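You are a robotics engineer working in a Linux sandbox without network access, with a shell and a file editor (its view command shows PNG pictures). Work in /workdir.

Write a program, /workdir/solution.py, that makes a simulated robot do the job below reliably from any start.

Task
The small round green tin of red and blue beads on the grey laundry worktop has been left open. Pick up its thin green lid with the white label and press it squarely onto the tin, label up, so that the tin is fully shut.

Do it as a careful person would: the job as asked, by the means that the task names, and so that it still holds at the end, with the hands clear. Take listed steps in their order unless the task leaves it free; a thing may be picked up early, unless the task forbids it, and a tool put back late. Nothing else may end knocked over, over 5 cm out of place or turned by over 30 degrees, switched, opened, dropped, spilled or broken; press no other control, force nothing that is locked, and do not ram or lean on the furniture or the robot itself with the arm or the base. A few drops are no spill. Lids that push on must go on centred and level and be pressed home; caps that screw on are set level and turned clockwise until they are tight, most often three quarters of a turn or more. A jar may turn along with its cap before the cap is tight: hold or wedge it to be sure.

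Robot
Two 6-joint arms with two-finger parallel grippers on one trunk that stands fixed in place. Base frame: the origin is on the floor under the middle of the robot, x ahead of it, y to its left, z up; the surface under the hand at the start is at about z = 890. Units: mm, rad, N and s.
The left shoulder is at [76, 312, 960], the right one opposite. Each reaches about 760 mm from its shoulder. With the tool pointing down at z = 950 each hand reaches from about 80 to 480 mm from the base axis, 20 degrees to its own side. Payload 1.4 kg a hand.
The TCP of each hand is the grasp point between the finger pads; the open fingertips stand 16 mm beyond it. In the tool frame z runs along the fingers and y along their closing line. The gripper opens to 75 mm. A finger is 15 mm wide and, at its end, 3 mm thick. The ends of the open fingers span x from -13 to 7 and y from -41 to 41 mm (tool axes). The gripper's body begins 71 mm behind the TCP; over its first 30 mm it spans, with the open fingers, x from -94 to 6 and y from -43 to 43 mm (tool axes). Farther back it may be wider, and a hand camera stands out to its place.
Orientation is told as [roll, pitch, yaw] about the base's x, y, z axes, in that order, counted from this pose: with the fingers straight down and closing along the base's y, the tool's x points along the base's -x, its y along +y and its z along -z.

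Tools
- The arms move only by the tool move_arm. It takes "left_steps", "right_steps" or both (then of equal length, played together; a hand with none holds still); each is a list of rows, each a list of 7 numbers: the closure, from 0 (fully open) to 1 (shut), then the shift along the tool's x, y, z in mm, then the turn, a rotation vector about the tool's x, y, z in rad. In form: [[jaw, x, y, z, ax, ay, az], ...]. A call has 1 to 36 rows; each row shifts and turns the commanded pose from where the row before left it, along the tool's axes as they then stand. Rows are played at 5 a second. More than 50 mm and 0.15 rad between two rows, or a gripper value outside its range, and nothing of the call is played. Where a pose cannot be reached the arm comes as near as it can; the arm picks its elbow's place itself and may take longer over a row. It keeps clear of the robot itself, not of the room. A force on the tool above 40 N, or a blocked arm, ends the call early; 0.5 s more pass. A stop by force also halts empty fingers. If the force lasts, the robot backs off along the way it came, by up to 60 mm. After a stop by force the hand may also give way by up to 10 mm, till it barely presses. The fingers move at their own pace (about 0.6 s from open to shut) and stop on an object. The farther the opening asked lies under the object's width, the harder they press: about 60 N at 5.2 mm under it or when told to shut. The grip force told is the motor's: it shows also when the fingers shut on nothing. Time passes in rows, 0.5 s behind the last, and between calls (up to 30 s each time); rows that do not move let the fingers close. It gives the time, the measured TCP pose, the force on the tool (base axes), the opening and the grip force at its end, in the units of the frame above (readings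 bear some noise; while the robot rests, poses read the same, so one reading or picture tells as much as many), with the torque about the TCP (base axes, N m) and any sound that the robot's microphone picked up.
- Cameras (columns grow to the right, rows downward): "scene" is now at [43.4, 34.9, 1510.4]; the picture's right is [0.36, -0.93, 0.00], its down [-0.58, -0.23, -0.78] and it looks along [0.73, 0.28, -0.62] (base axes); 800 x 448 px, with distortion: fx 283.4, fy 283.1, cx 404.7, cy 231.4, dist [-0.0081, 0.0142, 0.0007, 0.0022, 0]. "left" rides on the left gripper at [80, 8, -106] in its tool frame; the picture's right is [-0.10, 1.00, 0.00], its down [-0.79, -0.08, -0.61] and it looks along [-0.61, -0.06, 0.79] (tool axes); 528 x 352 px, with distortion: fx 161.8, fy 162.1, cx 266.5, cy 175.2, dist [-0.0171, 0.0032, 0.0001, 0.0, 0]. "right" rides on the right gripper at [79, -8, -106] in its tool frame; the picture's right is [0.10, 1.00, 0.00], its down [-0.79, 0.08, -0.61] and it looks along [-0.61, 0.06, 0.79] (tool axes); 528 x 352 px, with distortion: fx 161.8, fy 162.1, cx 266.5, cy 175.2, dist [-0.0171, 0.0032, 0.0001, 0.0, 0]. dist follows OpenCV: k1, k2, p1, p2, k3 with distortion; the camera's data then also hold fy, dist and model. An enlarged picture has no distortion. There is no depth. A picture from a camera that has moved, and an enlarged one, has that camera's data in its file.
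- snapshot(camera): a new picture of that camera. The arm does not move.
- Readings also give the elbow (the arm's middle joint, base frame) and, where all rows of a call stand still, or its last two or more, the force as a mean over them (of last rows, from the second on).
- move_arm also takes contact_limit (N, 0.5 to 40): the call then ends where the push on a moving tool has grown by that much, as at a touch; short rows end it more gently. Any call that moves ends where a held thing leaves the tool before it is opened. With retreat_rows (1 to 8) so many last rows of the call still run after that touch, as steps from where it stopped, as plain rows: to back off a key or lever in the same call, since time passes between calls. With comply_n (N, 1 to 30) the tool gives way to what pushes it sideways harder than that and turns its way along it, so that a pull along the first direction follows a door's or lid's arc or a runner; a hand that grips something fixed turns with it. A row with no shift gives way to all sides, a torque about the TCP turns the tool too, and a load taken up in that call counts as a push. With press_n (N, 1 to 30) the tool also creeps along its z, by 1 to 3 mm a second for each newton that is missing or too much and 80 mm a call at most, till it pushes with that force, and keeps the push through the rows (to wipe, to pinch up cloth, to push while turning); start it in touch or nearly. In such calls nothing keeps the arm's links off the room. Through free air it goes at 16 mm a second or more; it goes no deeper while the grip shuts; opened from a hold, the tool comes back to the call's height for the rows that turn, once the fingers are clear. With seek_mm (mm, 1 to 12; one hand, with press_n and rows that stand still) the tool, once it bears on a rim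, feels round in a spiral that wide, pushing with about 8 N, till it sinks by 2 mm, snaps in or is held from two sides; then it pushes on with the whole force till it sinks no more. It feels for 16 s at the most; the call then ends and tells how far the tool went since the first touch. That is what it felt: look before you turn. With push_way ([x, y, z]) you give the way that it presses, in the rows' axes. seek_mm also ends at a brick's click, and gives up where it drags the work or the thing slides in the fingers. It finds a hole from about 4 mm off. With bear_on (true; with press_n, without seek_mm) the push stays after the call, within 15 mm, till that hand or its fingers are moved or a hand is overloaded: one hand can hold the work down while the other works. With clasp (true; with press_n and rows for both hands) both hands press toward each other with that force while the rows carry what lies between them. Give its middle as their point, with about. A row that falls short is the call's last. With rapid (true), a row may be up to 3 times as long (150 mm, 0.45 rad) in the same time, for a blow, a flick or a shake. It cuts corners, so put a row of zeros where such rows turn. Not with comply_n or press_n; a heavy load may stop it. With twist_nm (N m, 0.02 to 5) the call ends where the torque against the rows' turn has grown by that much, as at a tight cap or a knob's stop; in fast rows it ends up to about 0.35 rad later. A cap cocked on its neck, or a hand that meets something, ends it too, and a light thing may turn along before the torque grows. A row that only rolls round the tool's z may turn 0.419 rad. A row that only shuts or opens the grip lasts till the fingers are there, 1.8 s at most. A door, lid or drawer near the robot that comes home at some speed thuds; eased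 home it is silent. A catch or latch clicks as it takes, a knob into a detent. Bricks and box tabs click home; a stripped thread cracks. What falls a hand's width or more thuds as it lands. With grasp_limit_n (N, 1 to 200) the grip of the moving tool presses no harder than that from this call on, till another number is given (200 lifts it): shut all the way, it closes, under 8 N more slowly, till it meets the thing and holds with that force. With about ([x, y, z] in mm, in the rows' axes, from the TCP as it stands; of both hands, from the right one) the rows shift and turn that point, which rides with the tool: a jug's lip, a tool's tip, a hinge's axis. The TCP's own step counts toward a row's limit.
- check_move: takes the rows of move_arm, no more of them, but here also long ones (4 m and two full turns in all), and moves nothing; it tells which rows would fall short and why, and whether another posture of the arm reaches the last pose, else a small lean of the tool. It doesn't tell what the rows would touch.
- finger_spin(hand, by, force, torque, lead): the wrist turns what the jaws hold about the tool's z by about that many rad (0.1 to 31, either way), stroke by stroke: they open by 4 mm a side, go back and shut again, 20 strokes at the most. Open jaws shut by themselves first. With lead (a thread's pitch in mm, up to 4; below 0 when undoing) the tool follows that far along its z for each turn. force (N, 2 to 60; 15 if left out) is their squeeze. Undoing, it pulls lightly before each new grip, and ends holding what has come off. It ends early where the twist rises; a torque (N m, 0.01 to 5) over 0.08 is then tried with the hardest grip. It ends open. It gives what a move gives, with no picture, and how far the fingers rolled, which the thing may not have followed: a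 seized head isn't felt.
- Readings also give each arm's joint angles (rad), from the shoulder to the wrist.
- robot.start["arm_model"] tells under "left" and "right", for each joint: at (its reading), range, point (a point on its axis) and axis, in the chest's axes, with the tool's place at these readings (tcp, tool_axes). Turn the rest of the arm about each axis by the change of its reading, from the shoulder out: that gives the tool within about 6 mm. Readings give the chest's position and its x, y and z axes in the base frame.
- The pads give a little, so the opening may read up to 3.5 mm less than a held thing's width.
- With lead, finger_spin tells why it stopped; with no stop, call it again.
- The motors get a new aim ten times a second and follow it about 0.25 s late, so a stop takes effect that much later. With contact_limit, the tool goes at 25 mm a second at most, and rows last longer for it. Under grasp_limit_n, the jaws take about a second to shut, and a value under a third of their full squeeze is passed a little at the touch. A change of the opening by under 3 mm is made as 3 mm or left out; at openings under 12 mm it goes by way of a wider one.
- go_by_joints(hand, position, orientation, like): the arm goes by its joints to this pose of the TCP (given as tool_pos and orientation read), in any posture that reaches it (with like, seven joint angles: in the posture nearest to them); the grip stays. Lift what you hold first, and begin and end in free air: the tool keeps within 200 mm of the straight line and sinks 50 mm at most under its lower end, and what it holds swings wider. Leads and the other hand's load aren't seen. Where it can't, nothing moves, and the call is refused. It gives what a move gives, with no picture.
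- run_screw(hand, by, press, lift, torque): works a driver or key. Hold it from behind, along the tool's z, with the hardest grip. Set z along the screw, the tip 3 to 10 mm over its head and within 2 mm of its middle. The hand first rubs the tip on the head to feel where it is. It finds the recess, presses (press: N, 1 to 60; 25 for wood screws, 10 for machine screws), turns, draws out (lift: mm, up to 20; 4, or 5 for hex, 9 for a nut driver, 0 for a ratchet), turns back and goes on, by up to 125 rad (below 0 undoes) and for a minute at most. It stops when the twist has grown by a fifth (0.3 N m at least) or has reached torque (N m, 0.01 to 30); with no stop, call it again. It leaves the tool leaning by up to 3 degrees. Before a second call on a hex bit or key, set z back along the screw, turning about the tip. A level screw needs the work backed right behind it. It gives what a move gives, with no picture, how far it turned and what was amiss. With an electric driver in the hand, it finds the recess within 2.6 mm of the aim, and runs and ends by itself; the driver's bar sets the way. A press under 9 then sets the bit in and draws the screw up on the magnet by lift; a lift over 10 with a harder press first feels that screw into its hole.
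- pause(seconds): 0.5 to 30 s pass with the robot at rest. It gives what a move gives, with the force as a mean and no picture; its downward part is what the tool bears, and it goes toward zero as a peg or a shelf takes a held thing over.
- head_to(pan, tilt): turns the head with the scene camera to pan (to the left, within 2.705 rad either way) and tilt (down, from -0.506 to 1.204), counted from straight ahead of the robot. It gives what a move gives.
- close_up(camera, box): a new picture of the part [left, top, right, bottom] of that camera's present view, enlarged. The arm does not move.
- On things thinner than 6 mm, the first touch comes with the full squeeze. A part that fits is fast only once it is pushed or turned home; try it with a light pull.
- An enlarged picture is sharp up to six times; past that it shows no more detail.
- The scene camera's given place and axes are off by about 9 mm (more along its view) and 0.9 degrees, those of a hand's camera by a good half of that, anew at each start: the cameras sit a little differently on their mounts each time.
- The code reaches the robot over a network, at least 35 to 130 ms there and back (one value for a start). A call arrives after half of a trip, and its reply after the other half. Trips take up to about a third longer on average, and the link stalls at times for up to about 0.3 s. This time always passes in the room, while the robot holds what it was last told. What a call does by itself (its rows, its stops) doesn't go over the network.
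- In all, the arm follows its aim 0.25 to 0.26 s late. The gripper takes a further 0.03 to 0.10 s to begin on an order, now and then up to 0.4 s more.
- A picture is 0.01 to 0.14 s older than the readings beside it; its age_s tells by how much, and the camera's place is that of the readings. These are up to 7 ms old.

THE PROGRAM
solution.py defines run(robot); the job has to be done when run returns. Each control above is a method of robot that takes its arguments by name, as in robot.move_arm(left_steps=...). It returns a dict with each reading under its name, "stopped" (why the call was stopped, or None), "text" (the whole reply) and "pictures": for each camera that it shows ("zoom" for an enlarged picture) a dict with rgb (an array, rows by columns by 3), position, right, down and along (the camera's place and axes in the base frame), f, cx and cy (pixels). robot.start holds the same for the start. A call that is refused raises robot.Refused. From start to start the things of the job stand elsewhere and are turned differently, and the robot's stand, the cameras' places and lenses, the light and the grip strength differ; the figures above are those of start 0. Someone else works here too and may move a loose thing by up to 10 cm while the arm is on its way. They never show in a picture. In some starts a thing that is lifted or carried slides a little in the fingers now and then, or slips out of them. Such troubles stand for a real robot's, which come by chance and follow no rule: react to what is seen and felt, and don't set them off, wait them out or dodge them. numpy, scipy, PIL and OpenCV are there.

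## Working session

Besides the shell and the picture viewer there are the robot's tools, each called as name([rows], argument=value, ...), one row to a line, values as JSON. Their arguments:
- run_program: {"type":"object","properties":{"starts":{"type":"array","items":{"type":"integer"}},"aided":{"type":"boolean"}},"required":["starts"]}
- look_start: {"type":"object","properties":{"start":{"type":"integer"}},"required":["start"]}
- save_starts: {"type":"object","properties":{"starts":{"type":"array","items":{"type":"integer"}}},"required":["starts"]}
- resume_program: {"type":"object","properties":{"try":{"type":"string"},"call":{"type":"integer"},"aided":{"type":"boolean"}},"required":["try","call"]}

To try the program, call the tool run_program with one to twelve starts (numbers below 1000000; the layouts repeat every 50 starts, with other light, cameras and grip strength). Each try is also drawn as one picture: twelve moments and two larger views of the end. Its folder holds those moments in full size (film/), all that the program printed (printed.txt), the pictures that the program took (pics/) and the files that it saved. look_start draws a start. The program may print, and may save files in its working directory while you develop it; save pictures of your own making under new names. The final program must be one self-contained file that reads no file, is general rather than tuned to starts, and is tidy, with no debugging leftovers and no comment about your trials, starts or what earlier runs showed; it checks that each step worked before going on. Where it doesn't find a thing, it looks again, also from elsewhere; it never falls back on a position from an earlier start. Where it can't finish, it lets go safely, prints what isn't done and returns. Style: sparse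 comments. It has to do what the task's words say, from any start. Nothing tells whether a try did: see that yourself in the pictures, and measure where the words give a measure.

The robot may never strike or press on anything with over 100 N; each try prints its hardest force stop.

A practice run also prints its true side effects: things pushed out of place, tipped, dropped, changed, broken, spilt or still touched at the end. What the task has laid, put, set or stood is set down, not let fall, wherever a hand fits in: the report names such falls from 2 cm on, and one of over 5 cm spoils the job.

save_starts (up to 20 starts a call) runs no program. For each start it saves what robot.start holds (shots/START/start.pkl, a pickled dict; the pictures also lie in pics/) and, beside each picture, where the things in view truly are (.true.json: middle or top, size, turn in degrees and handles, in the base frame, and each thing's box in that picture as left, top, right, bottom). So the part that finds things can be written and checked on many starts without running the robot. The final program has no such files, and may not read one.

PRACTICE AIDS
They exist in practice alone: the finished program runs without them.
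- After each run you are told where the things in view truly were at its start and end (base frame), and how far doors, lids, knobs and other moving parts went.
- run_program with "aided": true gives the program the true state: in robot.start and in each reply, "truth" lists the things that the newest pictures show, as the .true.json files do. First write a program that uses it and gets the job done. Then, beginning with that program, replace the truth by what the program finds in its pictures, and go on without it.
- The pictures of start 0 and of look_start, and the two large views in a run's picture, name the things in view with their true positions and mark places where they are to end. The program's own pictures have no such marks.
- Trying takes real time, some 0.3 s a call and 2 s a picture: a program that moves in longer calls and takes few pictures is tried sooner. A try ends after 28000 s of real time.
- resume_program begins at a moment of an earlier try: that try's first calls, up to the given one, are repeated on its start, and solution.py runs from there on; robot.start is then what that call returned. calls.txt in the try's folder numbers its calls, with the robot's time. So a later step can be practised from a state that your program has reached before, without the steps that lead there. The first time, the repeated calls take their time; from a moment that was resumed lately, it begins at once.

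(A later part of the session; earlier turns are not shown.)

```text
truly, at the end (base frame, mm): small notions tin middle [638.0, -92.0, 899.0], turned -126.0 degrees; thimble middle [517.0, -200.0, 900.0], turned 90.0 degrees; washing machine start button middle [304.0, -355.0, 760.0], slid to -0.0 (shut 0.0, open 2.0); washing machine power button middle [304.0, -250.0, 760.0], slid to -0.0 (shut 0.0, open 2.0); sock middle [547.0, 395.0, 895.0], its own corners (two of the hem, then the upper outer ends) [[699.0, 513.0, 899.0], [497.0, 470.0, 892.0], [432.0, 232.0, 893.0], [511.0, 218.0, 894.0]], the middle of its top edge [576.0, 438.0, 892.0], 100% lying open; washing machine program dial middle [296.0, -95.0, 776.0], turned to -0.0 degrees (shut 0.0, open 315.0); notions tin lid middle [638.0, -92.0, 911.0], turned 68.0 degrees
truly, parts that move: washing machine power button slides from 0 (shut) to 2 (open) mm: -0 at the start, -0 to -0 on the way, -0 at the end; washing machine program dial turns from 0 (shut) to 315 (open) degrees: -0 at the start, -0 to -0 on the way, -0 at the end; washing machine start button slides from 0 (shut) to 2 (open) mm: -0 at the start, -0 to -0 on the way, -0 at the end; washing machine soap drawer slides from 0 (shut) to 200 (open) mm: 0 at the start, 0 to 0 on the way, 0 at the end; washer water valve turns from 0 (shut) to 90 (open) degrees: 0 at the start, 0 to 0 on the way, 0 at the end
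5
The lid has snapped home and the tin is shut.
                                                                                                                                                                                                                                                                                                                                                                                                                                                                                                                                                                                                                                                                                                                                                                                                                                                                                                                                                                                                                                                                                                                                                                                                                                                                                                                                                                                                                                                                                                                                                                                                                                                                                                                                                                                                                                                                                                                                                                                                                                                                                                                                                                                                                                                                                                                                                                                                                                                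                                                                                                  .

start 74: the program ran to its end; ended at 80 s after 61 calls; force stops 0; side effects: none; picture: runs/050_start74/film.png
truly, at the start (base frame, mm): small notions tin middle [513.0, -56.0, 899.0], turned -75.0 degrees; washing machine power button middle [404.0, -250.0, 760.0], slid to -0.0 (shut 0.0, open 2.0); washing machine start button middle [404.0, -355.0, 760.0], slid to -0.0 (shut 0.0, open 2.0); washing machine program dial middle [396.0, -95.0, 776.0], turned to -0.0 degrees (shut 0.0, open 315.0); washing machine soap drawer middle [487.0, 86.0, 770.0], slid to 0.0 (shut 0.0, open 200.0); thimble middle [617.0, -200.0, 900.0], turned 90.0 degrees; sock middle [647.0, 395.0, 895.0], its own corners (two of the hem, then the upper outer ends) [[799.0, 513.0, 899.0], [597.0, 470.0, 892.0], [532.0, 232.0, 893.0], [611.0, 218.0, 894.0]], the middle of its top edge [676.0, 438.0, 892.0], 100% lying open; notions tin lid middle [570.0, 70.0, 892.0], turned 90.0 degrees
truly, at the end (base frame, mm): small notions tin middle [508.0, -55.0, 899.0], turned -83.0 degrees; washing machine power button middle [404.0, -250.0, 760.0], slid to -0.0 (shut 0.0, open 2.0); washing machine start button middle [404.0, -355.0, 760.0], slid to -0.0 (shut 0.0, open 2.0); washing machine program dial middle [396.0, -95.0, 776.0], turned to -0.0 degrees (shut 0.0, open 315.0); notions tin lid middle [508.0, -55.0, 911.0], turned 76.0 degrees; thimble middle [617.0, -200.0, 900.0], turned 90.0 degrees; sock middle [647.0, 395.0, 895.0], its own corners (two of the hem, then the upper outer ends) [[799.0, 513.0, 899.0], [597.0, 470.0, 892.0], [532.0, 232.0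, 893.0], [611.0, 218.0, 894.0]], the middle of its top edge [676.0, 438.0, 892.0], 100% lying open; washing machine soap drawer middle [487.0, 86.0, 770.0], slid to 0.0 (shut 0.0, open 200.0)
truly, parts that move: washing machine power button slides from 0 (shut) to 2 (open) mm: -0 at the start, -0 to -0 on the way, -0 at the end; washing machine start button slides from 0 (shut) to 2 (open) mm: -0 at the start, -0 to -0 on the way, -0 at the end; washing machine program dial turns from 0 (shut) to 315 (open) degrees: -0 at the start, -0 to -0 on the way, -0 at the end; washing machine soap drawer slides from 0 (shut) to 200 (open) mm: 0 at the start, 0 to 0 on the way, 0 at the end; washer water valve turns from 0 (shut) to 90 (open) degrees: 0 at the start, 0 to 0 on the way, 0 at the end
2
The lid has snapped home and the tin is shut.
                                                                                                                                                                                                                                                                                                                                                                                                                                                                                                                                                                                                                                                                                                                                                                                                                                                                                                                                                                                                                                                                                                                                                                                                                                                                                                                                                                                                                                                                                                                                                                                                           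                                                                                                                                                                                                                                                                                                                                                                                                                                                                                                                                                                                                                                                                                                                                                                                                                                                                                                                                       .

start 75: the program ran to its end; ended at 65 s after 63 calls; force stops 0; side effects: none; picture: runs/050_start75/film.png
truly, at the start (base frame, mm): small notions tin middle [369.0, -78.0, 899.0], turned 170.0 degrees; thimble middle [517.0, -250.0, 900.0], turned 90.0 degrees; sock middle [547.0, 345.0, 895.0], its own corners (two of the hem, then the upper outer ends) [[699.0, 463.0, 899.0], [497.0, 420.0, 892.0], [432.0, 182.0, 893.0], [511.0, 168.0, 894.0]], the middle of its top edge [576.0, 388.0, 892.0], 100% lying open; washing machine power button middle [304.0, -300.0, 760.0], slid to -0.0 (shut 0.0, open 2.0); laundry capsule middle [795.0, -233.0, 898.0], turned 151.0 degrees; washing machine start button middle [304.0, -405.0, 760.0], slid to -0.0 (shut 0.0, open 2.0); laundry capsule middle [793.0, -172.0, 899.0], turned 131.0 degrees; notions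 tin lid middle [470.0, 20.0, 892.0], turned 90.0 degrees; washing machine program dial middle [296.0, -145.0, 776.0], turned to -0.0 degrees (shut 0.0, open 315.0); washing machine soap drawer middle [387.0, 36.0, 770.0], slid to 0.0 (shut 0.0, open 200.0); laundry capsule middle [800.0, -107.0, 898.0], turned 111.0 degrees; laundry capsule middle [793.0, -50.0, 899.0], turned 90.0 degrees
truly, at the end (base frame, mm): small notions tin middle [368.0, -78.0, 899.0], turned 170.0 degrees; thimble middle [517.0, -250.0, 900.0], turned 90.0 degrees; sock middle [547.0, 345.0, 895.0], its own corners (two of the hem, then the upper outer ends) [[699.0, 463.0, 899.0], [497.0, 420.0, 892.0], [432.0, 182.0, 893.0], [511.0, 168.0, 894.0]], the middle of its top edge [576.0, 388.0, 892.0], 100% lying open; notions tin lid middle [368.0, -78.0, 911.0], turned 89.0 degrees; washing machine power button middle [304.0, -300.0, 760.0], slid to -0.0 (shut 0.0, open 2.0); washing machine start button middle [304.0, -405.0, 760.0], slid to -0.0 (shut 0.0, open 2.0); washing machine program dial middle [296.0, -145.0, 776.0], turned to -0.0 degrees (shut 0.0, open 315.0); washing machine soap drawer middle [387.0, 36.0, 770.0], slid to 0.0 (shut 0.0, open 200.0)
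truly, parts that move: washing machine power button slides from 0 (shut) to 2 (open) mm: -0 at the start, -0 to -0 on the way, -0 at the end; washing machine start button slides from 0 (shut) to 2 (open) mm: -0 at the start, -0 to -0 on the way, -0 at the end; washing machine program dial turns from 0 (shut) to 315 (open) degrees: -0 at the start, -0 to -0 on the way, -0 at the end; washing machine soap drawer slides from 0 (shut) to 200 (open) mm: 0 at the start, 0 to 0 on the way, 0 at the end; washer water valve turns from 0 (shut) to 90 (open) degrees: 0 at the start, 0 to 0 on the way, 0 at the end
1
The lid has snapped home and the tin is shut.
                                                                                                                                                                                                                                                                                                                                                                                                                                                                                                                                                                                                                                                                                                                                                                                                                                                                                                                                                                                                                                                                                                                                                                                                                                                                                                                                                                                                                                                                                                                                                                                                                                                                                                                                                                                                            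                                                                                                                                                                                                                                                                                                                                                                                                                                                                                                                                                                                                                                                                                                                                      .

start 76: the program ran to its end; ended at 74 s after 59 calls; force stops 0; side effects: none; picture: runs/050_start76/film.png
truly, at the start (base frame, mm): small notions tin middle [629.0, -74.0, 899.0], turned -134.0 degrees; thimble middle [517.0, -200.0, 900.0], turned 90.0 degrees; sock middle [547.0, 395.0, 895.0], its own corners (two of the hem, then the upper outer ends) [[699.0, 513.0, 899.0], [497.0, 470.0, 892.0], [432.0, 232.0, 893.0], [511.0, 218.0, 894.0]], the middle of its top edge [576.0, 438.0, 892.0], 100% lying open; notions tin lid middle [470.0, 70.0, 892.0], turned 90.0 degrees; washing machine power button middle [304.0, -250.0, 760.0], slid to -0.0 (shut 0.0, open 2.0); laundry capsule middle [795.0, -183.0, 898.0], turned 151.0 degrees; washing machine soap drawer middle [387.0, 86.0, 770.0], slid to 0.0 (shut 0.0, open 200.0); laundry capsule middle [793.0, -122.0, 899.0], turned 131.0 degrees; washing machine program dial middle [296.0, -95.0, 776.0], turned to -0.0 degrees (shut 0.0, open 315.0); laundry capsule middle [800.0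, -57.0, 898.0], turned 111.0 degrees; laundry capsule middle [793.0, 0.0, 899.0], turned 90.0 degrees
truly, at the end (base frame, mm): small notions tin middle [627.0, -77.0, 899.0], turned -133.0 degrees; thimble middle [517.0, -200.0, 900.0], turned 90.0 degrees; sock middle [547.0, 395.0, 895.0], its own corners (two of the hem, then the upper outer ends) [[699.0, 513.0, 899.0], [497.0, 470.0, 892.0], [432.0, 232.0, 893.0], [511.0, 218.0, 894.0]], the middle of its top edge [576.0, 438.0, 892.0], 100% lying open; washing machine start button middle [304.0, -355.0, 760.0], slid to -0.0 (shut 0.0, open 2.0); washing machine power button middle [304.0, -250.0, 760.0], slid to -0.0 (shut 0.0, open 2.0); washing machine soap drawer middle [387.0, 86.0, 770.0], slid to 0.0 (shut 0.0, open 200.0); washing machine program dial middle [296.0, -95.0, 776.0], turned to -0.0 degrees (shut 0.0, open 315.0); notions tin lid middle [627.0, -77.0, 911.0], turned 74.0 degrees
truly, parts that move: washing machine power button slides from 0 (shut) to 2 (open) mm: -0 at the start, -0 to -0 on the way, -0 at the end; washing machine soap drawer slides from 0 (shut) to 200 (open) mm: 0 at the start, 0 to 0 on the way, 0 at the end; washing machine program dial turns from 0 (shut) to 315 (open) degrees: -0 at the start, -0 to -0 on the way, -0 at the end; washing machine start button slides from 0 (shut) to 2 (open) mm: -0 at the start, -0 to -0 on the way, -0 at the end; washer water valve turns from 0 (shut) to 90 (open) degrees: 0 at the start, 0 to 0 on the way, 0 at the end
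2
The lid has snapped home and the tin is shut.
                                                                                                                                                                                                                                                                                                                                                                                                                                                                                                                                                                                                                                                                                                                                                                                                                                                                                                                                                                                                                                                                                                                                                                                                                                                                                                                                                                                                                                                                                                                                                                                                                                                                                                                                                                                                                                                                                                                                                                                                                                                                                                                                                                                                                                                                                                                                                                                                                                                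                                                                                                  .

start 77: the program ran to its end; ended at 66 s after 70 calls; force stops 0; side effects: none; picture: runs/050_start77/film.png
truly, at the start (base frame, mm): small notions tin middle [462.0, -140.0, 899.0], turned 118.0 degrees; thimble middle [517.0, -250.0, 900.0], turned 90.0 degrees; sock middle [547.0, 345.0, 895.0], its own corners (two of the hem, then the upper outer ends) [[699.0, 463.0, 899.0], [497.0, 420.0, 892.0], [432.0, 182.0, 893.0], [511.0, 168.0, 894.0]], the middle of its top edge [576.0, 388.0, 892.0], 100% lying open; laundry capsule middle [795.0, -233.0, 898.0], turned 151.0 degrees; notions tin lid middle [470.0, 20.0, 892.0], turned 90.0 degrees; laundry capsule middle [793.0, -172.0, 899.0], turned 131.0 degrees; washing machine program dial middle [296.0, -145.0, 776.0], turned to -0.0 degrees (shut 0.0, open 315.0); laundry capsule middle [800.0, -107.0, 898.0], turned 111.0 degrees; washing machine soap drawer middle [387.0, 36.0, 770.0], slid to 0.0 (shut 0.0, open 200.0); laundry capsule middle [793.0, -50.0, 899.0], turned 90.0 degrees
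truly, at the end (base frame, mm): small notions tin middle [462.0, -141.0, 899.0], turned 117.0 degrees; thimble middle [517.0, -250.0, 900.0], turned 90.0 degrees; notions tin lid middle [462.0, -141.0, 911.0], turned 73.0 degrees; sock middle [547.0, 345.0, 895.0], its own corners (two of the hem, then the upper outer ends) [[699.0, 463.0, 899.0], [497.0, 420.0, 892.0], [432.0, 182.0, 893.0], [511.0, 168.0, 894.0]], the middle of its top edge [576.0, 388.0, 892.0], 100% lying open; washing machine power button middle [304.0, -300.0, 760.0], slid to -0.0 (shut 0.0, open 2.0); washing machine start button middle [304.0, -405.0, 760.0], slid to -0.0 (shut 0.0, open 2.0); washing machine program dial middle [296.0, -145.0, 776.0], turned to -0.0 degrees (shut 0.0, open 315.0); washing machine soap drawer middle [387.0, 36.0, 770.0], slid to 0.0 (shut 0.0, open 200.0)
truly, parts that move: washing machine program dial turns from 0 (shut) to 315 (open) degrees: -0 at the start, -0 to -0 on the way, -0 at the end; washing machine soap drawer slides from 0 (shut) to 200 (open) mm: 0 at the start, 0 to 0 on the way, 0 at the end; washing machine power button slides from 0 (shut) to 2 (open) mm: -0 at the start, -0 to -0 on the way, -0 at the end; washing machine start button slides from 0 (shut) to 2 (open) mm: -0 at the start, -0 to -0 on the way, -0 at the end; washer water valve turns from 0 (shut) to 90 (open) degrees: 0 at the start, 0 to 0 on the way, 0 at the end
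6
The lid has snapped home and the tin is shut.
                                                                                                                                                                                                                                                                                                                                                                                                                                                                                                                                                                                                                                                                                                                                                                                                                                                                                                                                                                                                                                                                                                                                                                                                                                                                                                                                                                                                                                                                                                                                                                                                                                                                                                                                                                                                                                                                                                                                                                                                                                                                                                                                                                                                                                                                                                                                                                                                                                                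                                                                                                  .

start 78: the program ran to its end; ended at 73 s after 77 calls; force stops 0; side effects: none; picture: runs/050_start78/film.png
truly, at the start (base frame, mm): small notions tin middle [526.0, -122.0, 899.0], turned 7.0 degrees; thimble middle [517.0, -200.0, 900.0], turned 90.0 degrees; sock middle [547.0, 395.0, 895.0], its own corners (two of the hem, then the upper outer ends) [[699.0, 513.0, 899.0], [497.0, 470.0, 892.0], [432.0, 232.0, 893.0], [511.0, 218.0, 894.0]], the middle of its top edge [576.0, 438.0, 892.0], 100% lying open; notions tin lid middle [470.0, 70.0, 892.0], turned 90.0 degrees; washing machine start button middle [304.0, -355.0, 760.0], slid to -0.0 (shut 0.0, open 2.0); washing machine power button middle [304.0, -250.0, 760.0], slid to -0.0 (shut 0.0, open 2.0); washing machine soap drawer middle [387.0, 86.0, 770.0], slid to 0.0 (shut 0.0, open 200.0); laundry capsule middle [795.0, -183.0, 898.0], turned 151.0 degrees; laundry capsule middle [793.0, -122.0, 899.0], turned 131.0 degrees; washing machine program dial middle [296.0, -95.0, 776.0], turned to -0.0 degrees (shut 0.0, open 315.0); laundry capsule middle [800.0, -57.0, 898.0], turned 111.0 degrees; laundry capsule middle [793.0, 0.0, 899.0], turned 90.0 degrees
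truly, at the end (base frame, mm): small notions tin middle [526.0, -122.0, 899.0], turned 6.0 degrees; thimble middle [517.0, -200.0, 900.0], turned 90.0 degrees; sock middle [547.0, 395.0, 895.0], its own corners (two of the hem, then the upper outer ends) [[699.0, 513.0, 899.0], [497.0, 470.0, 892.0], [432.0, 232.0, 893.0], [511.0, 218.0, 894.0]], the middle of its top edge [576.0, 438.0, 892.0], 100% lying open; washing machine start button middle [304.0, -355.0, 760.0], slid to -0.0 (shut 0.0, open 2.0); notions tin lid middle [526.0, -122.0, 911.0], turned 69.0 degrees; washing machine power button middle [304.0, -250.0, 760.0], slid to -0.0 (shut 0.0, open 2.0); washing machine soap drawer middle [387.0, 86.0, 770.0], slid to 0.0 (shut 0.0, open 200.0); washing machine program dial middle [296.0, -95.0, 776.0], turned to -0.0 degrees (shut 0.0, open 315.0)
truly, parts that move: washing machine start button slides from 0 (shut) to 2 (open) mm: -0 at the start, -0 to -0 on the way, -0 at the end; washing machine power button slides from 0 (shut) to 2 (open) mm: -0 at the start, -0 to -0 on the way, -0 at the end; washing machine soap drawer slides from 0 (shut) to 200 (open) mm: 0 at the start, 0 to 0 on the way, 0 at the end; washing machine program dial turns from 0 (shut) to 315 (open) degrees: -0 at the start, -0 to -0 on the way, -0 at the end; washer water valve turns from 0 (shut) to 90 (open) degrees: 0 at the start, 0 to 0 on the way, 0 at the end
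3
The lid has snapped home and the tin is shut.
                                                                                                                                                                                                                                                                                                                                                                                                                                                                                                                                                                                                                                                                                                                                                                                                                                                                                                                                                                                                                                                                                                                                                                                                                                                                                                                                                                                                                                                                                                                                                                                                                                                                                                                                                                                                                                                                                                                                                                                                                                                                                                                                                                                                                                                                                                                                                                                                                                                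                                                                                                  .

start 79: the program ran to its end; ended at 72 s after 68 calls; force stops 0; side effects: none; picture: runs/050_start79/film.png
truly, at the start (base frame, mm): small notions tin middle [607.0, -133.0, 899.0], turned -119.0 degrees; thimble middle [517.0, -200.0, 900.0], turned 90.0 degrees; washing machine power button middle [304.0, -250.0, 760.0], slid to -0.0 (shut 0.0, open 2.0); washing machine start button middle [304.0, -355.0, 760.0], slid to -0.0 (shut 0.0, open 2.0); sock middle [547.0, 395.0, 895.0], its own corners (two of the hem, then the upper outer ends) [[699.0, 513.0, 899.0], [497.0, 470.0, 892.0], [432.0, 232.0, 893.0], [511.0, 218.0, 894.0]], the middle of its top edge [576.0, 438.0, 892.0], 100% lying open; laundry capsule middle [795.0, -183.0, 898.0], turned 151.0 degrees; laundry capsule middle [793.0, -122.0, 899.0], turned 131.0 degrees; washing machine program dial middle [296.0, -95.0, 776.0], turned to -0.0 degrees (shut 0.0, open 315.0); notions tin lid middle [470.0, 70.0, 892.0], turned 90.0 degrees; laundry capsule middle [800.0, -57.0, 898.0], turned 111.0 degrees; laundry capsule middle [793.0, 0.0, 899.0], turned 90.0 degrees
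truly, at the end (base frame, mm): small notions tin middle [608.0, -132.0, 899.0], turned -119.0 degrees; thimble middle [517.0, -200.0, 900.0], turned 90.0 degrees; washing machine start button middle [304.0, -355.0, 760.0], slid to -0.0 (shut 0.0, open 2.0); washing machine power button middle [304.0, -250.0, 760.0], slid to -0.0 (shut 0.0, open 2.0); sock middle [547.0, 395.0, 895.0], its own corners (two of the hem, then the upper outer ends) [[699.0, 513.0, 899.0], [497.0, 470.0, 892.0], [432.0, 232.0, 893.0], [511.0, 218.0, 894.0]], the middle of its top edge [576.0, 438.0, 892.0], 100% lying open; notions tin lid middle [608.0, -132.0, 911.0], turned 65.0 degrees; washing machine program dial middle [296.0, -95.0, 776.0], turned to -0.0 degrees (shut 0.0, open 315.0)
truly, parts that move: washing machine power button slides from 0 (shut) to 2 (open) mm: -0 at the start, -0 to -0 on the way, -0 at the end; washing machine start button slides from 0 (shut) to 2 (open) mm: -0 at the start, -0 to -0 on the way, -0 at the end; washing machine program dial turns from 0 (shut) to 315 (open) degrees: -0 at the start, -0 to -0 on the way, -0 at the end; washing machine soap drawer slides from 0 (shut) to 200 (open) mm: 0 at the start, 0 to 0 on the way, 0 at the end; washer water valve turns from 0 (shut) to 90 (open) degrees: 0 at the start, 0 to 0 on the way, 0 at the end
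2
The lid has snapped home and the tin is shut.
                                                                                                                                                                                                                                                                                                                                                                                                                                                                                                                                                                                                                                                                                                                                                                                                                                                                                                                                                                                                                                                                                                                                                                                                                                                                                                                                                                                                                                                                                                                                                                                                                                                                                                                                                                                                                                                                                                                                                                                                                                                                                                                                                                                                                                                                                                                                                                                                                                                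                                                                                                  .

start 100: the program ran to its end; ended at 74 s after 63 calls; force stops 0; side effects: none; picture: runs/050_start100/film.png
truly, at the start (base frame, mm): small notions tin middle [566.0, 90.0, 899.0], turned 16.0 degrees; thimble middle [517.0, -200.0, 900.0], turned 90.0 degrees; sock middle [547.0, 395.0, 895.0], its own corners (two of the hem, then the upper outer ends) [[699.0, 513.0, 899.0], [497.0, 470.0, 892.0], [432.0, 232.0, 893.0], [511.0, 218.0, 894.0]], the middle of its top edge [576.0, 438.0, 892.0], 100% lying open; laundry capsule middle [795.0, -183.0, 898.0], turned 151.0 degrees; laundry capsule middle [793.0, -122.0, 899.0], turned 131.0 degrees; washing machine program dial middle [296.0, -95.0, 776.0], turned to -0.0 degrees (shut 0.0, open 315.0); notions tin lid middle [470.0, 70.0, 892.0], turned 90.0 degrees; laundry capsule middle [800.0, -57.0, 898.0], turned 111.0 degrees; laundry capsule middle [793.0, 0.0, 899.0], turned 90.0 degrees
truly, at the end (base frame, mm): small notions tin middle [566.0, 90.0, 899.0], turned 17.0 degrees; thimble middle [517.0, -200.0, 900.0], turned 90.0 degrees; sock middle [547.0, 395.0, 895.0], its own corners (two of the hem, then the upper outer ends) [[699.0, 513.0, 899.0], [497.0, 470.0, 892.0], [432.0, 232.0, 893.0], [511.0, 218.0, 894.0]], the middle of its top edge [576.0, 438.0, 892.0], 100% lying open; washing machine power button middle [304.0, -250.0, 760.0], slid to -0.0 (shut 0.0, open 2.0); washing machine start button middle [304.0, -355.0, 760.0], slid to -0.0 (shut 0.0, open 2.0); notions tin lid middle [566.0, 90.0, 911.0], turned 97.0 degrees; laundry capsule middle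 [795.0, -183.0, 898.0], turned 151.0 degrees; laundry capsule middle [793.0, -122.0, 899.0], turned 131.0 degrees; washing machine soap drawer middle [387.0, 86.0, 770.0], slid to 0.0 (shut 0.0, open 200.0); washing machine program dial middle [296.0, -95.0, 776.0], turned to -0.0 degrees (shut 0.0, open 315.0); laundry capsule middle [800.0, -57.0, 898.0], turned 111.0 degrees; laundry capsule middle [793.0, 0.0, 899.0], turned 90.0 degrees
truly, parts that move: washing machine program dial turns from 0 (shut) to 315 (open) degrees: -0 at the start, -0 to -0 on the way, -0 at the end; washing machine power button slides from 0 (shut) to 2 (open) mm: -0 at the start, -0 to -0 on the way, -0 at the end; washing machine start button slides from 0 (shut) to 2 (open) mm: -0 at the start, -0 to -0 on the way, -0 at the end; washing machine soap drawer slides from 0 (shut) to 200 (open) mm: 0 at the start, 0 to 0 on the way, 0 at the end; washer water valve turns from 0 (shut) to 90 (open) degrees: 0 at the start, 0 to 0 on the way, 0 at the end
4
The lid has snapped home and the tin is shut.
                                                                                                                                                                                                                                                                                                                                                                                                                                                                                                                                                                                                                                                                                                                                                                                                                                                                                                                                                                                                                                                                                                                                                                                                                                                                                                                                             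                                                                                                                                                                                                                                                                                                                                                                                                                                                                                                                                                                                                                                                                                                                                                                                                                                                                                                                                                                                                                                                                                                                                                                                                     .

start 101: the program ran to its end; ended at 61 s after 61 calls; force stops 0; side effects: none; picture: runs/050_start101/film.png
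truly, at the start (base frame, mm): small notions tin middle [479.0, -98.0, 899.0], turned -101.0 degrees; thimble middle [517.0, -200.0, 900.0], turned 90.0 degrees; sock middle [547.0, 395.0, 895.0], its own corners (two of the hem, then the upper outer ends) [[699.0, 513.0, 899.0], [497.0, 470.0, 892.0], [432.0, 232.0, 893.0], [511.0, 218.0, 894.0]], the middle of its top edge [576.0, 438.0, 892.0], 100% lying open; washing machine power button middle [304.0, -250.0, 760.0], slid to -0.0 (shut 0.0, open 2.0); washing machine start button middle [304.0, -355.0, 760.0], slid to -0.0 (shut 0.0, open 2.0); laundry capsule middle [795.0, -183.0, 898.0], turned 151.0 degrees; laundry capsule middle [793.0, -122.0, 899.0], turned 131.0 degrees; washing machine program dial middle [296.0, -95.0, 776.0], turned to -0.0 degrees (shut 0.0, open 315.0); notions tin lid middle [470.0, 70.0, 892.0], turned 90.0 degrees; laundry capsule middle [800.0, -57.0, 898.0], turned 111.0 degrees; laundry capsule middle [793.0, 0.0, 899.0], turned 90.0 degrees
truly, at the end (base frame, mm): small notions tin middle [478.0, -99.0, 899.0], turned -101.0 degrees; thimble middle [517.0, -200.0, 900.0], turned 90.0 degrees; notions tin lid middle [478.0, -99.0, 911.0], turned 73.0 degrees; washing machine start button middle [304.0, -355.0, 760.0], slid to -0.0 (shut 0.0, open 2.0); washing machine power button middle [304.0, -250.0, 760.0], slid to -0.0 (shut 0.0, open 2.0); sock middle [547.0, 395.0, 895.0], its own corners (two of the hem, then the upper outer ends) [[699.0, 513.0, 899.0], [497.0, 470.0, 892.0], [432.0, 232.0, 893.0], [511.0, 218.0, 894.0]], the middle of its top edge [576.0, 438.0, 892.0], 100% lying open; washing machine program dial middle [296.0, -95.0, 776.0], turned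 to -0.0 degrees (shut 0.0, open 315.0)
truly, parts that move: washing machine power button slides from 0 (shut) to 2 (open) mm: -0 at the start, -0 to -0 on the way, -0 at the end; washing machine start button slides from 0 (shut) to 2 (open) mm: -0 at the start, -0 to -0 on the way, -0 at the end; washing machine program dial turns from 0 (shut) to 315 (open) degrees: -0 at the start, -0 to -0 on the way, -0 at the end; washing machine soap drawer slides from 0 (shut) to 200 (open) mm: 0 at the start, 0 to 0 on the way, 0 at the end; washer water valve turns from 0 (shut) to 90 (open) degrees: 0 at the start, 0 to 0 on the way, 0 at the end
8
The lid has snapped home and the tin is shut.
                                                                                                                                                                                                                                                                                                                                                                                                                                                                                                                                                                                                                                                                                                                                                                                                                                                                                                                                                                                                                                                                                                                                                                                                                                                                                                                                                                                                                                                                                                                                                                                                                                                                                                                                                                    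                                                                                                                                                                                                                                                                                                                                                                                                                                                                                                                                                                                                                                                                                                                                                                              .

start 102: the program ran to its end; ended at 89 s after 73 calls; force stops 0; side effects: none; picture: runs/050_start102/film.png
truly, at the start (base frame, mm): small notions tin middle [575.0, -15.0, 899.0], turned -105.0 degrees; washing machine power button middle [354.0, -250.0, 760.0], slid to -0.0 (shut 0.0, open 2.0); washing machine start button middle [354.0, -355.0, 760.0], slid to -0.0 (shut 0.0, open 2.0); washing machine program dial middle [346.0, -95.0, 776.0], turned to -0.0 degrees (shut 0.0, open 315.0); washing machine soap drawer middle [437.0, 86.0, 770.0], slid to 0.0 (shut 0.0, open 200.0); thimble middle [567.0, -200.0, 900.0], turned 90.0 degrees; sock middle [597.0, 395.0, 895.0], its own corners (two of the hem, then the upper outer ends) [[749.0, 513.0, 899.0], [547.0, 470.0, 892.0], [482.0, 232.0, 893.0], [561.0, 218.0, 894.0]], the middle of its top edge [626.0, 438.0, 892.0], 100% lying open; notions tin lid middle [520.0, 70.0, 892.0], turned 90.0 degrees
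truly, at the end (base frame, mm): small notions tin middle [574.0, -16.0, 899.0], turned -105.0 degrees; washing machine soap drawer middle [437.0, 86.0, 770.0], slid to 0.0 (shut 0.0, open 200.0); thimble middle [567.0, -200.0, 900.0], turned 90.0 degrees; washing machine start button middle [354.0, -355.0, 760.0], slid to -0.0 (shut 0.0, open 2.0); sock middle [597.0, 395.0, 895.0], its own corners (two of the hem, then the upper outer ends) [[749.0, 513.0, 899.0], [547.0, 470.0, 892.0], [482.0, 232.0, 893.0], [561.0, 218.0, 894.0]], the middle of its top edge [626.0, 438.0, 892.0], 100% lying open; washing machine power button middle [354.0, -250.0, 760.0], slid to -0.0 (shut 0.0, open 2.0); washing machine program dial middle [346.0, -95.0, 776.0], turned to -0.0 degrees (shut 0.0, open 315.0); notions tin lid middle [574.0, -16.0, 911.0], turned 78.0 degrees
truly, parts that move: washing machine power button slides from 0 (shut) to 2 (open) mm: -0 at the start, -0 to -0 on the way, -0 at the end; washing machine start button slides from 0 (shut) to 2 (open) mm: -0 at the start, -0 to -0 on the way, -0 at the end; washing machine program dial turns from 0 (shut) to 315 (open) degrees: -0 at the start, -0 to -0 on the way, -0 at the end; washing machine soap drawer slides from 0 (shut) to 200 (open) mm: 0 at the start, 0 to 0 on the way, 0 at the end; washer water valve turns from 0 (shut) to 90 (open) degrees: 0 at the start, 0 to 0 on the way, 0 at the end
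4
The lid has snapped home and the tin is shut.
                                                                                                                                                                                                                                                                                                                                                                                                                                                                                                                                                                                                                                                                                                                                                                                                                                                                                                                                                                                                                                                                                                                                                                                                                                                                                                                                                                                                                                                                                                                                                                                                                                                                                                                                                                                                                                                                                                                                                                                                                                                                                                                                                                                                                                                                                                                                                                                                                                                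                                                                                                  .
```

```bash
cd /workdir/dev && cat final.sh && sh final.sh && cd /workdir && python -m py_compile solution.py && wc -l solution.py && awk 'length>120' solution.py | head; grep -n -i -E 'dbg|pickle|share|truth|open\(|imwrite|save' solution.py
```

```text
cd /workdir/dev; cat p1_vision.py p2_arm.py p3_job.py | grep -v '# dbg' | cat -s | python -c "
import sys,re
s=sys.stdin.read()
s=re.sub(r'\n\n(def |class |# ---|FAULTS)', r'\n\n\n\1', s)
s=re.sub(r'(# -----+ [a-z ]+)\n\n\n', r'\1\n\n', s)
sys.stdout.write(s)" > ../solution.py
1176 solution.py
207:    share = (1 - (ends[i] - along) / np.maximum(lengths[i], 1e-9))[:, None]
208:    return body[a[i]] * (1 - share) + body[b[i]] * share, unit(sides[i] @ np.array([[0, -1], [1, 0]]))
212:    """Fit the lid or the tin to the picture's edges. Returns the share of edges that agree, and the pose.
314:        if max(share for share, _ in fits) > 0.75:
316:    share, pose = max(fits, key=lambda fit: fit[0], default=(0, None))
317:    return pose if share > (0.4 if guess and kind == "lid" else 0.5) else None
321:    """The pixel of a fingertip near the expected one, and the share of its edges that show.
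363:        found, shares = zip(*(
374:    return mount if min(shares) > 0.55 else None
555:        shares = (1 - np.cos(np.pi * np.arange(1, rows + 1) / rows)) / 2
556:        self.play([Pose(turn(spin * s) @ start.R, start.p + shift * s) for s in shares], **options)
```

```bash
cd /workdir && sed -n 1,420p solution.py
```

```text
"""Pick up the green lid and press it onto the tin of beads.

Lengths are in mm. A pose is a pair (rotation matrix, position). The lid's and
the tin's own frames have their origin in the middle of their top face, z up.
"""
from collections import namedtuple
from contextlib import suppress

import cv2
import numpy as np
from scipy import ndimage, stats
from scipy.spatial.transform import Rotation

TABLE_Z = 890.0
LID_R, LID_H = 30.0, 5.0
TIN_R, TIN_H = 28.0, 18.0
FACETS = 20
LABEL = np.array([20.05, 8.08])
UP = np.array([0.0, 0.0, 1.0])
TIP, TIP_SPAN = np.array([6.5, 0.0, 15.0]), 77.5
OPEN_TIPS = TIP + np.outer([-0.5, 0.5], [0, TIP_SPAN, 0])

Pose = namedtuple("Pose", "R p")


def turn(vector):
    return cv2.Rodrigues(np.asarray(vector, float))[0]


def rotvec(R):
    return Rotation.from_matrix(R).as_rotvec()


def unit(v):
    return v / (np.linalg.norm(v, axis=-1, keepdims=True) + 1e-12)


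def angle(a, b):
    return np.arctan2(np.linalg.norm(np.cross(a, b)), a @ b)


def aligning(a, b):
    """The shortest rotation that takes direction a to direction b."""
    return turn(unit(np.cross(a, b)) * angle(a, b))


def chain(a, b):
    return Pose(a.R @ b.R, a.R @ b.p + a.p)


def inverse(a):
    return Pose(a.R.T, -a.R.T @ a.p)


def apply(a, points):
    return points @ a.R.T + a.p


def ring(radius, z, n=FACETS):
    a = np.arange(n) * 2 * np.pi / n
    return np.c_[radius * np.cos(a), radius * np.sin(a), np.full(n, z)]


def bevelled(radius, height, bevel):
    """The top and the wall, without the dark underside."""
    return np.vstack([ring(radius - bevel, 0), ring(radius, -bevel), ring(radius, bevel - height)])

BODIES = {"lid": bevelled(LID_R, LID_H, 1.25), "tin": bevelled(TIN_R, TIN_H, 1.45)}
BEADS = ring(26.25, 0.05, 60)
LABEL_CORNERS = np.c_[np.array([[1, 1], [-1, 1], [-1, -1], [1, -1]]) * LABEL, np.full(4, 0.25)]


# ---------------------------------------------------------------- seeing

class View:
    """One picture with its colour classes; 3D points are in the camera's frame."""

    def __init__(self, picture):
        rgb = picture["rgb"].astype(np.float32)
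        self.size = np.array(rgb.shape[1::-1])
        self.f = np.array([picture["f"], picture.get("fy", picture["f"])])
        self.centre = np.array([picture["cx"], picture["cy"]])
        axes = np.c_[picture["right"], picture["down"], picture["along"]]
        self.camera = Pose(turn(rotvec(axes)), np.array(picture["position"], float))
        soft = cv2.GaussianBlur(rgb, (0, 0), 0.9)
        few = soft[::4, ::4].reshape(-1, 3)
        grey = few[(np.ptp(few, axis=1) < 0.09 * few.sum(1)) & (few.sum(1) > 170)]
        white = np.median(grey, axis=0) if len(grey) > 50 else np.full(3, 128.0)
        gain = (white.mean() / white).astype(np.float32)
        self.rgb = rgb * gain
        r, g, b = np.moveaxis(soft * gain, 2, 0)
        total = r + g + b + 25
        self.light = (r + g + b) / np.float32(white.sum())
        self.green = np.minimum(g - 0.6 * r - 0.4 * b, 3 * (g - np.maximum(r, b))) / total
        self.teal = (b - r) / total
        self.bead = (np.maximum(r, b) - g - 3 * np.maximum(g - b - 3, 0)) / total

    def project(self, points):
        return points[..., :2] / points[..., 2:] * self.f + self.centre

    def ray(self, pixels):
        xy = (np.asarray(pixels, float) - self.centre) / self.f
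        return np.concatenate([xy, np.ones_like(xy[..., :1])], axis=-1)

    def at_height(self, ray, z):
        """The point of the base frame where the ray comes down to that height."""
        ray = self.camera.R @ unit(ray)
        return self.camera.p + ray * (z - self.camera.p[2]) / min(ray[2], -1e-3)

    def inside(self, pixels, margin=0):
        return np.all((pixels >= margin) & (pixels <= self.size - 1 - margin), axis=-1)

    def profiles(self, image, pixels, normals, offsets):
        at = (pixels[:, None] + normals[:, None] * np.asarray(offsets)[None, :, None]).astype(np.float32)
        return cv2.remap(np.asarray(image, np.float32), at[..., 0], at[..., 1], cv2.INTER_LINEAR,
                         borderMode=cv2.BORDER_REPLICATE)

    def mask(self, kind):
        if kind == "beads":
            return self.bead > 0.06
        green = (self.green > 0.035) & (self.teal < 0.13)
        if kind == "green":
            return green
        if kind == "black":
            return (self.light < 0.3) & ~green & (self.bead < 0.06)
        return ~green & (self.bead < 0.06)

    def class_edges(self, mask, pixels, normals, reach):
        """Offsets along the normals at which the mask is left, and whether it is."""
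        offsets = np.arange(-reach - 3, reach + 3.1)
        rows = self.profiles(mask, pixels, normals, offsets)
        step = rows[:, :-5] + rows[:, 1:-4] + rows[:, 2:-3] - rows[:, 3:-2] - rows[:, 4:-1] - rows[:, 5:]
        where = offsets[2:-3] + 0.5
        best = (step - abs(where) / reach).argmax(1)
        return where[best], step[np.arange(len(rows)), best] > 1.5

    def sharp_edges(self, pixels, normals, reach=2.0, hue_only=False):
        """Sub-pixel offsets of the steepest change of colour, and its size."""
        offsets = np.arange(-reach - 1.5, reach + 1.6, 0.5)
        along = normals[:, ::-1] * [1, -1]
        rows = sum(self.profiles(self.rgb, pixels + k * along, normals, offsets) for k in (-1, 0, 1)) / 3
        rows = np.where(np.reshape(hue_only, (-1, 1, 1)), rows @ np.array([[-0.6], [1.0], [-0.4]]), rows)
        change = rows[:, :3].mean(1) - rows[:, -3:].mean(1)
        slope = -ndimage.gaussian_filter1d((rows * unit(change)[:, None]).sum(2), 1.3, axis=1, order=1)
        i = slope[:, 3:-3].argmax(1) + 3
        a, b, c = (slope[np.arange(len(i)), i + k] for k in (-1, 0, 1))
        shift = np.clip((a - c) / np.minimum(a - 2 * b + c, -1e-6), -2, 2)
        return offsets[i] + 0.25 * shift, np.linalg.norm(change, axis=1)


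def blobs(mask, least):
    found = cv2.findContours(mask.astype(np.uint8), cv2.RETR_LIST, cv2.CHAIN_APPROX_NONE)[0]
    found = [c for c in found if -cv2.contourArea(c, True) >= least]
    return sorted(found, key=cv2.contourArea, reverse=True)[:40]


def filled(view, outline, grow=0):
    image = np.zeros(view.size[::-1], np.uint8)
    hull = cv2.convexHull(np.round(outline).astype(np.int32))
    cv2.fillConvexPoly(image, hull, 1)
    if grow:
        cv2.polylines(image, [hull], True, 1, 2 * int(grow))
    return image > 0


def label_outlines(view):
    """Pale patches with green around them."""
    green = view.mask("green")
    within = np.zeros_like(green)
    for outline in blobs(green, 20):
        within |= filled(view, outline)
    pale = ndimage.binary_erosion(within) & view.mask("pale")
    found = []
    for outline in blobs(ndimage.binary_opening(pale, np.ones((2, 2))), 4):
        patch = filled(view, outline)
        around = filled(view, outline, max(2, 0.06 * np.sqrt(patch.sum()))) & ~patch
        if green[around].mean() > 0.6 and np.percentile(view.light[patch], 70) > 1.2 * np.median(view.light[around]):
            found.append(outline[:, 0].astype(float))
    return found


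def bead_outlines(view):
    """Patches of red and blue beside some green."""
    green = view.mask("green")
    found = []
    for outline in blobs(view.mask("beads"), 12):
        patch = filled(view, outline)
        tint = view.teal[patch]
        around = filled(view, outline, max(3, 0.15 * np.sqrt(patch.sum()))) & ~patch
        if tint.min() < -0.1 and tint.max() > -0.02 and np.ptp(tint) > 0.15 and green[around].mean() > 0.04:
            found.append(outline[:, 0].astype(float))
    return found

OUTLINES = {"lid": label_outlines, "tin": bead_outlines}


def silhouette(view, pose, body, spacing=3.0):
    """Evenly spread points of a convex body's outline, and their outward normals in the picture."""
    pixels = view.project(apply(pose, body))
    order = cv2.convexHull(pixels.astype(np.float32), returnPoints=False)[:, 0]
    a, b = order, np.roll(order, -1)
    sides = pixels[b] - pixels[a]
    lengths = np.linalg.norm(sides, axis=1)
    ends = np.cumsum(lengths)
    along = np.linspace(0, ends[-1], int(np.clip(ends[-1] / spacing, 24, 320)), endpoint=False) + 0.5
    i = np.minimum(np.searchsorted(ends, along), len(ends) - 1)
    share = (1 - (ends[i] - along) / np.maximum(lengths[i], 1e-9))[:, None]
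    return body[a[i]] * (1 - share) + body[b[i]] * share, unit(sides[i] @ np.array([[0, -1], [1, 0]]))


def track(view, pose, kind, up, hidden, reaches):
    """Fit the lid or the tin to the picture's edges. Returns the share of edges that agree, and the pose.

    up is the expected normal and hidden marks covered pixels. Each of the reaches is one pass that
    seeks the edges so many pixels away; 0 is a sub-pixel pass.
    """
    green, black = view.mask("green"), view.mask("black")
    body = BODIES[kind]
    parts = [(body, green, "near"), (body[FACETS:2 * FACETS], green, "crease")]
    if kind == "lid":
        # Seen at a low angle, the lid's top mirrors the room and loses its colour.
        parts += [(LABEL_CORNERS, ~green & ~black, "all"), (body, green | black, "far"),
                  (body[:FACETS], green, "crease")]
    else:
        parts += [(BEADS, view.mask("beads") | black, "all")]
    for reach in reaches:
        if not 60 < pose.p[2] < LID_R * view.f[0] / 30:
            return 0.0, pose
        eye = inverse(pose).p
        samples = []
        for part, mask, which in parts:
            if reach and which == "crease":
                continue
            P, n = silhouette(view, pose, part)
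            px = view.project(apply(pose, P))
            facing = unit(P[:, :2]) @ unit(eye[:2]) - np.hypot(*P.T[:2]) / np.hypot(*eye[:2])
            clear = {"all": True, "far": facing < -0.3, "near": facing >= -0.3, "crease": facing > 0}[which]
            clear &= view.inside(px, 4) & (view.profiles(hidden, px, n, [-3, 0, 3]).max(1) < 0.5)
            foot = P[:, 2] < body[-1, 2] + 0.01
            wall = (P[:, 2] < body[FACETS, 2] - 0.01) & ~foot
            if reach:
                offset, found = view.class_edges(mask, px, n, reach)
            else:
                offset, contrast = view.sharp_edges(px, n, hue_only=foot)
                beside = [-3, 3] if which == "crease" else [-5, -3, -2]
                found = (contrast > 8) & (view.profiles(mask, px, n, beside).max(1) > 0.5)
            backed = view.profiles(black, px, n, [3, 6]).min(1) > 0.5
            weight = np.select([wall, foot], [0.15, 0.4], 1.0) * clear
            samples.append((P, n, px + n * offset[:, None], weight * (found & ~backed), weight * (1 - 0.6 * backed)))
        P, n, edge, weight, expected = map(np.concatenate, zip(*samples))
        if np.count_nonzero(weight) < 20:
            return 0.0, pose
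        prior = np.array([0.02, 0.02, 0.02, 60, 60, 1e4 if reach and kind == "tin" else 1])
        for _ in range(4):
            X = apply(pose, P)
            miss = ((edge - view.project(X)) * n).sum(1)
            pull = n * view.f / X[:, 2:]
            pull = np.c_[pull, -(pull * X[:, :2]).sum(1) / X[:, 2]]
            J = np.c_[pull, np.cross(P, pull @ pose.R)]
            root = np.sqrt(weight) / (1 + (miss / max(0.5 * reach, 0.6)) ** 2)
            lean = np.r_[0, 0, 0, np.cross(UP, pose.R.T @ up)]
            step = np.linalg.lstsq(np.vstack([J * root[:, None], np.diag(prior)]),
                                   np.r_[miss * root, prior * lean], rcond=None)[0]
            pose = Pose(pose.R @ turn(step[3:]), pose.p + step[:3])
    return (weight * (abs(miss) < 1.2)).sum() / expected.sum(), pose


def lid_guesses(view, up):
    """Poses that put the label's corners on those of a pale patch."""
    guesses = []
    for outline in label_outlines(view)[:2]:
        hull = cv2.convexHull(outline.astype(np.float32))
        quads = (cv2.approxPolyDP(hull, slack * cv2.arcLength(hull, True), True)[:, 0]
                 for slack in np.arange(0.01, 0.12, 0.005))
        for quad in [q for q in quads if len(q) == 4][:1]:
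            for order in ([3, 2, 1, 0], [0, 3, 2, 1]):
                _, turns, shifts, _ = cv2.solvePnPGeneric(LABEL_CORNERS, view.ray(quad[order])[:, :2].copy(),
                                                          np.eye(3), None, flags=cv2.SOLVEPNP_IPPE)
                guesses += [Pose(turn(r.ravel()), t.ravel()) for r, t in zip(turns, shifts) if np.isfinite(r).all()]
    return sorted((g for g in guesses if angle(g.R[:, 2], up) < 1.0), key=lambda g: angle(g.R[:, 2], up))[:3]


def tin_guesses(view, up, hidden):
    """Poses that put the beads' edge, or the tin's foot, on the near side of a patch as wide as it."""
    whole = ndimage.binary_closing(view.mask("green") | view.mask("beads"), iterations=2) & ~hidden
    rims = [(outline, BEADS[0, 0], 0) for outline in bead_outlines(view)[:1]]
    rims += [(outline[:, 0], TIN_R - 0.5, -BODIES["tin"][-1, 2]) for outline in blobs(whole, 600)[:2]]
    guesses = []
    for outline, radius, depth in rims:
        rays = unit(view.ray(outline))
        across = unit(np.cross(rays.mean(0), up))
        ahead = np.cross(up, across)
        sideways = rays @ across
        distance = 2 * radius / np.ptp(sideways)
        nearest = rays[np.arctan2(rays @ up, rays @ ahead).argmin()]
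        nearest = unit(nearest + across * ((sideways.min() + sideways.max()) / 2 - nearest @ across))
        rim = nearest * (distance - radius * nearest @ ahead - 0.5 * depth * nearest @ up)
        guesses.append(Pose(aligning(UP, up), rim + radius * ahead + depth * up))
    return guesses


def find(view, kind, up, guess=None, cover=None):
    """The pose of the lid or the tin in the camera's frame, or None. cover is the pose of a lid in front."""
    hidden = np.zeros(view.size[::-1], bool)
    if cover:
        hidden = filled(view, view.project(apply(cover, BODIES["lid"])), 3)
    fits = [track(view, guess, kind, up, hidden, (0, 0, 0, 0))] if guess else []
    seeds = ([guess] if guess else []) + (lid_guesses(view, up) if kind == "lid" else tin_guesses(view, up, hidden))
    tilted = [(seed, seed.R[:, 2]) for seed in seeds if angle(seed.R[:, 2], up) > 0.12]
    for seed, normal in [(seed, up) for seed in seeds] + tilted:
        _, rough = track(view, seed, kind, normal, hidden, (16, 8, 5, 3))
        for spin in [0] if kind == "lid" else np.arange(3) * 2 * np.pi / (3 * FACETS):
            fits.append(track(view, Pose(rough.R @ turn(UP * spin), rough.p), kind, normal, hidden, (0, 0, 0, 0)))
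        if max(share for share, _ in fits) > 0.75:
            break
    share, pose = max(fits, key=lambda fit: fit[0], default=(0, None))
    return pose if share > (0.4 if guess and kind == "lid" else 0.5) else None


def fingertip(view, expected, inward, down, aside):
    """The pixel of a fingertip near the expected one, and the share of its edges that show.

    inward and down are one mm in pixels; aside is how far the finger stands from the camera sideways.
    """
    flare = 0.35 + 0.011 * aside
    outer, cap = ((-1.2 - flare, 1), (-1.2 - 8 * flare, 8)), ((-0.7, 0), (0.3, 0))
    inner, flank = ((1.65, 1.2), (2.65, 6)), ((3.05, 9), (2.9, 14))
    shade = np.log(cv2.GaussianBlur(view.light, (0, 0), 1.0) + 0.1)
    slope = np.dstack([cv2.Sobel(shade, cv2.CV_32F, 1, 0), cv2.Sobel(shade, cv2.CV_32F, 0, 1)]) / 8
    score, sides = 0, []
    for side in (outer, inner, cap, flank):
        a, b = np.array(side) @ np.array([inward, down])
        points = np.linspace(a, b, 16)
        normal = unit((b - a)[::-1] * [1, -1])
        normal *= np.sign(normal @ (a - 8 * down))
        rising = np.pad(np.clip(slope @ normal, -0.05, 0.08), 200)
        for x, y in np.round(points).astype(int) + 200:
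            score = score + rising[y:y + view.size[1], x:x + view.size[0]]
        sides.append((points, np.tile(normal, (16, 1))))
    rows, columns = np.indices(score.shape)
    score[np.hypot(columns - expected[0], rows - expected[1]) > 32 * np.linalg.norm(down)] = -np.inf
    tip = np.array(np.unravel_index(score.argmax(), score.shape)[::-1], float)
    for _ in range(3):
        shifts, agree = [], []
        for k, (points, normals) in enumerate(sides[:3]):
            offset, contrast = view.sharp_edges(tip + points, normals, 3.0)
            lean, shift = stats.siegelslopes(offset)
            dark = view.profiles(view.light, tip + points, normals, [-3])[:, 0] < 0.5
            agree.append(np.mean(dark & (contrast > 10) & (abs(offset - shift - lean * np.arange(16)) < 0.8)))
            shifts.append(shift + 8 * lean * (k == 2))
            points += normals * lean * np.arange(16)[:, None] * (k < 2)
        tip += np.linalg.lstsq(np.array([n[0] for _, n in sides[:3]]) * [[1], [1], [3]],
                               np.array(shifts) * [1, 1, 3], rcond=None)[0]
    return tip, min(agree)


def mount_from_tips(view, told):
    """The camera's pose on the tool as the open fingertips show it, or None."""
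    mount = told
    for _ in range(2):
        expected = view.project(apply(inverse(mount), OPEN_TIPS))
        across = (expected[1] - expected[0]) / TIP_SPAN
        found, shares = zip(*(
            fingertip(view, pixel, -side * across, across[::-1] * [-1, 1], TIP_SPAN / 2 - side * mount.p[1])
            for pixel, side in zip(expected, (-1, 1))))
        rays = unit(view.ray(found))
        normal = unit(np.cross(*rays))
        closing = unit(told.R[1] - normal * (normal @ told.R[1]))
        depths = np.linalg.lstsq(np.c_[-rays[0], rays[1]], closing * TIP_SPAN, rcond=None)[0]
        R = told.R @ aligning(closing, told.R[1])
        mount = Pose(R, TIP - R @ (depths @ rays) / 2)
        if angle(closing, told.R[1]) > 0.05 or np.linalg.norm(mount.p - told.p) > 40:
            return None
    return mount if min(shares) > 0.55 else None


# ---------------------------------------------------------------- moving

TOOL_DOWN = np.diag([-1.0, 1.0, -1.0])
JOINTS = [0, 1, 3, 4, 5, 6]
SHOULDER = np.eye(6)[1]
SLACK = np.array([0.004, 0.011, 0.007, 0.006, 0.006, 0.005])
STIFFNESS = np.array([80.0, 80.0, 80.0, 10.0, 10.0, 10.0])
STRAIGHTEST = 0.56
STROKES = (17, 22, 26, 30, 36)


class Trouble(Exception):
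    """A step that did not work."""


FAULTS = (Trouble, ValueError, IndexError, cv2.error)


def leaning(pitch, yaw):
    """Fingers leaning forward by pitch, heading along yaw, closing level."""
    return turn(UP * yaw) @ turn([0, -pitch, 0]) @ TOOL_DOWN


def heading(yaw):
    return np.array([np.cos(yaw), np.sin(yaw), 0.0])


def tips_at(point, pitch, yaw):
    R = leaning(pitch, yaw)
    return Pose(R, point - R @ TIP)


class Link:
    """The robot's calls, with the newest readings and whether a snap has been heard."""

    def __init__(self, robot):
        self.robot, self.readings, self.snapped = robot, dict(robot.start), False

    def call(self, name, **arguments):
        try:
            reply = getattr(self.robot, name)(**arguments)
        except self.robot.Refused as refusal:
            raise Trouble(f"{name} was refused: {refusal}")
        self.readings.update(reply)
```

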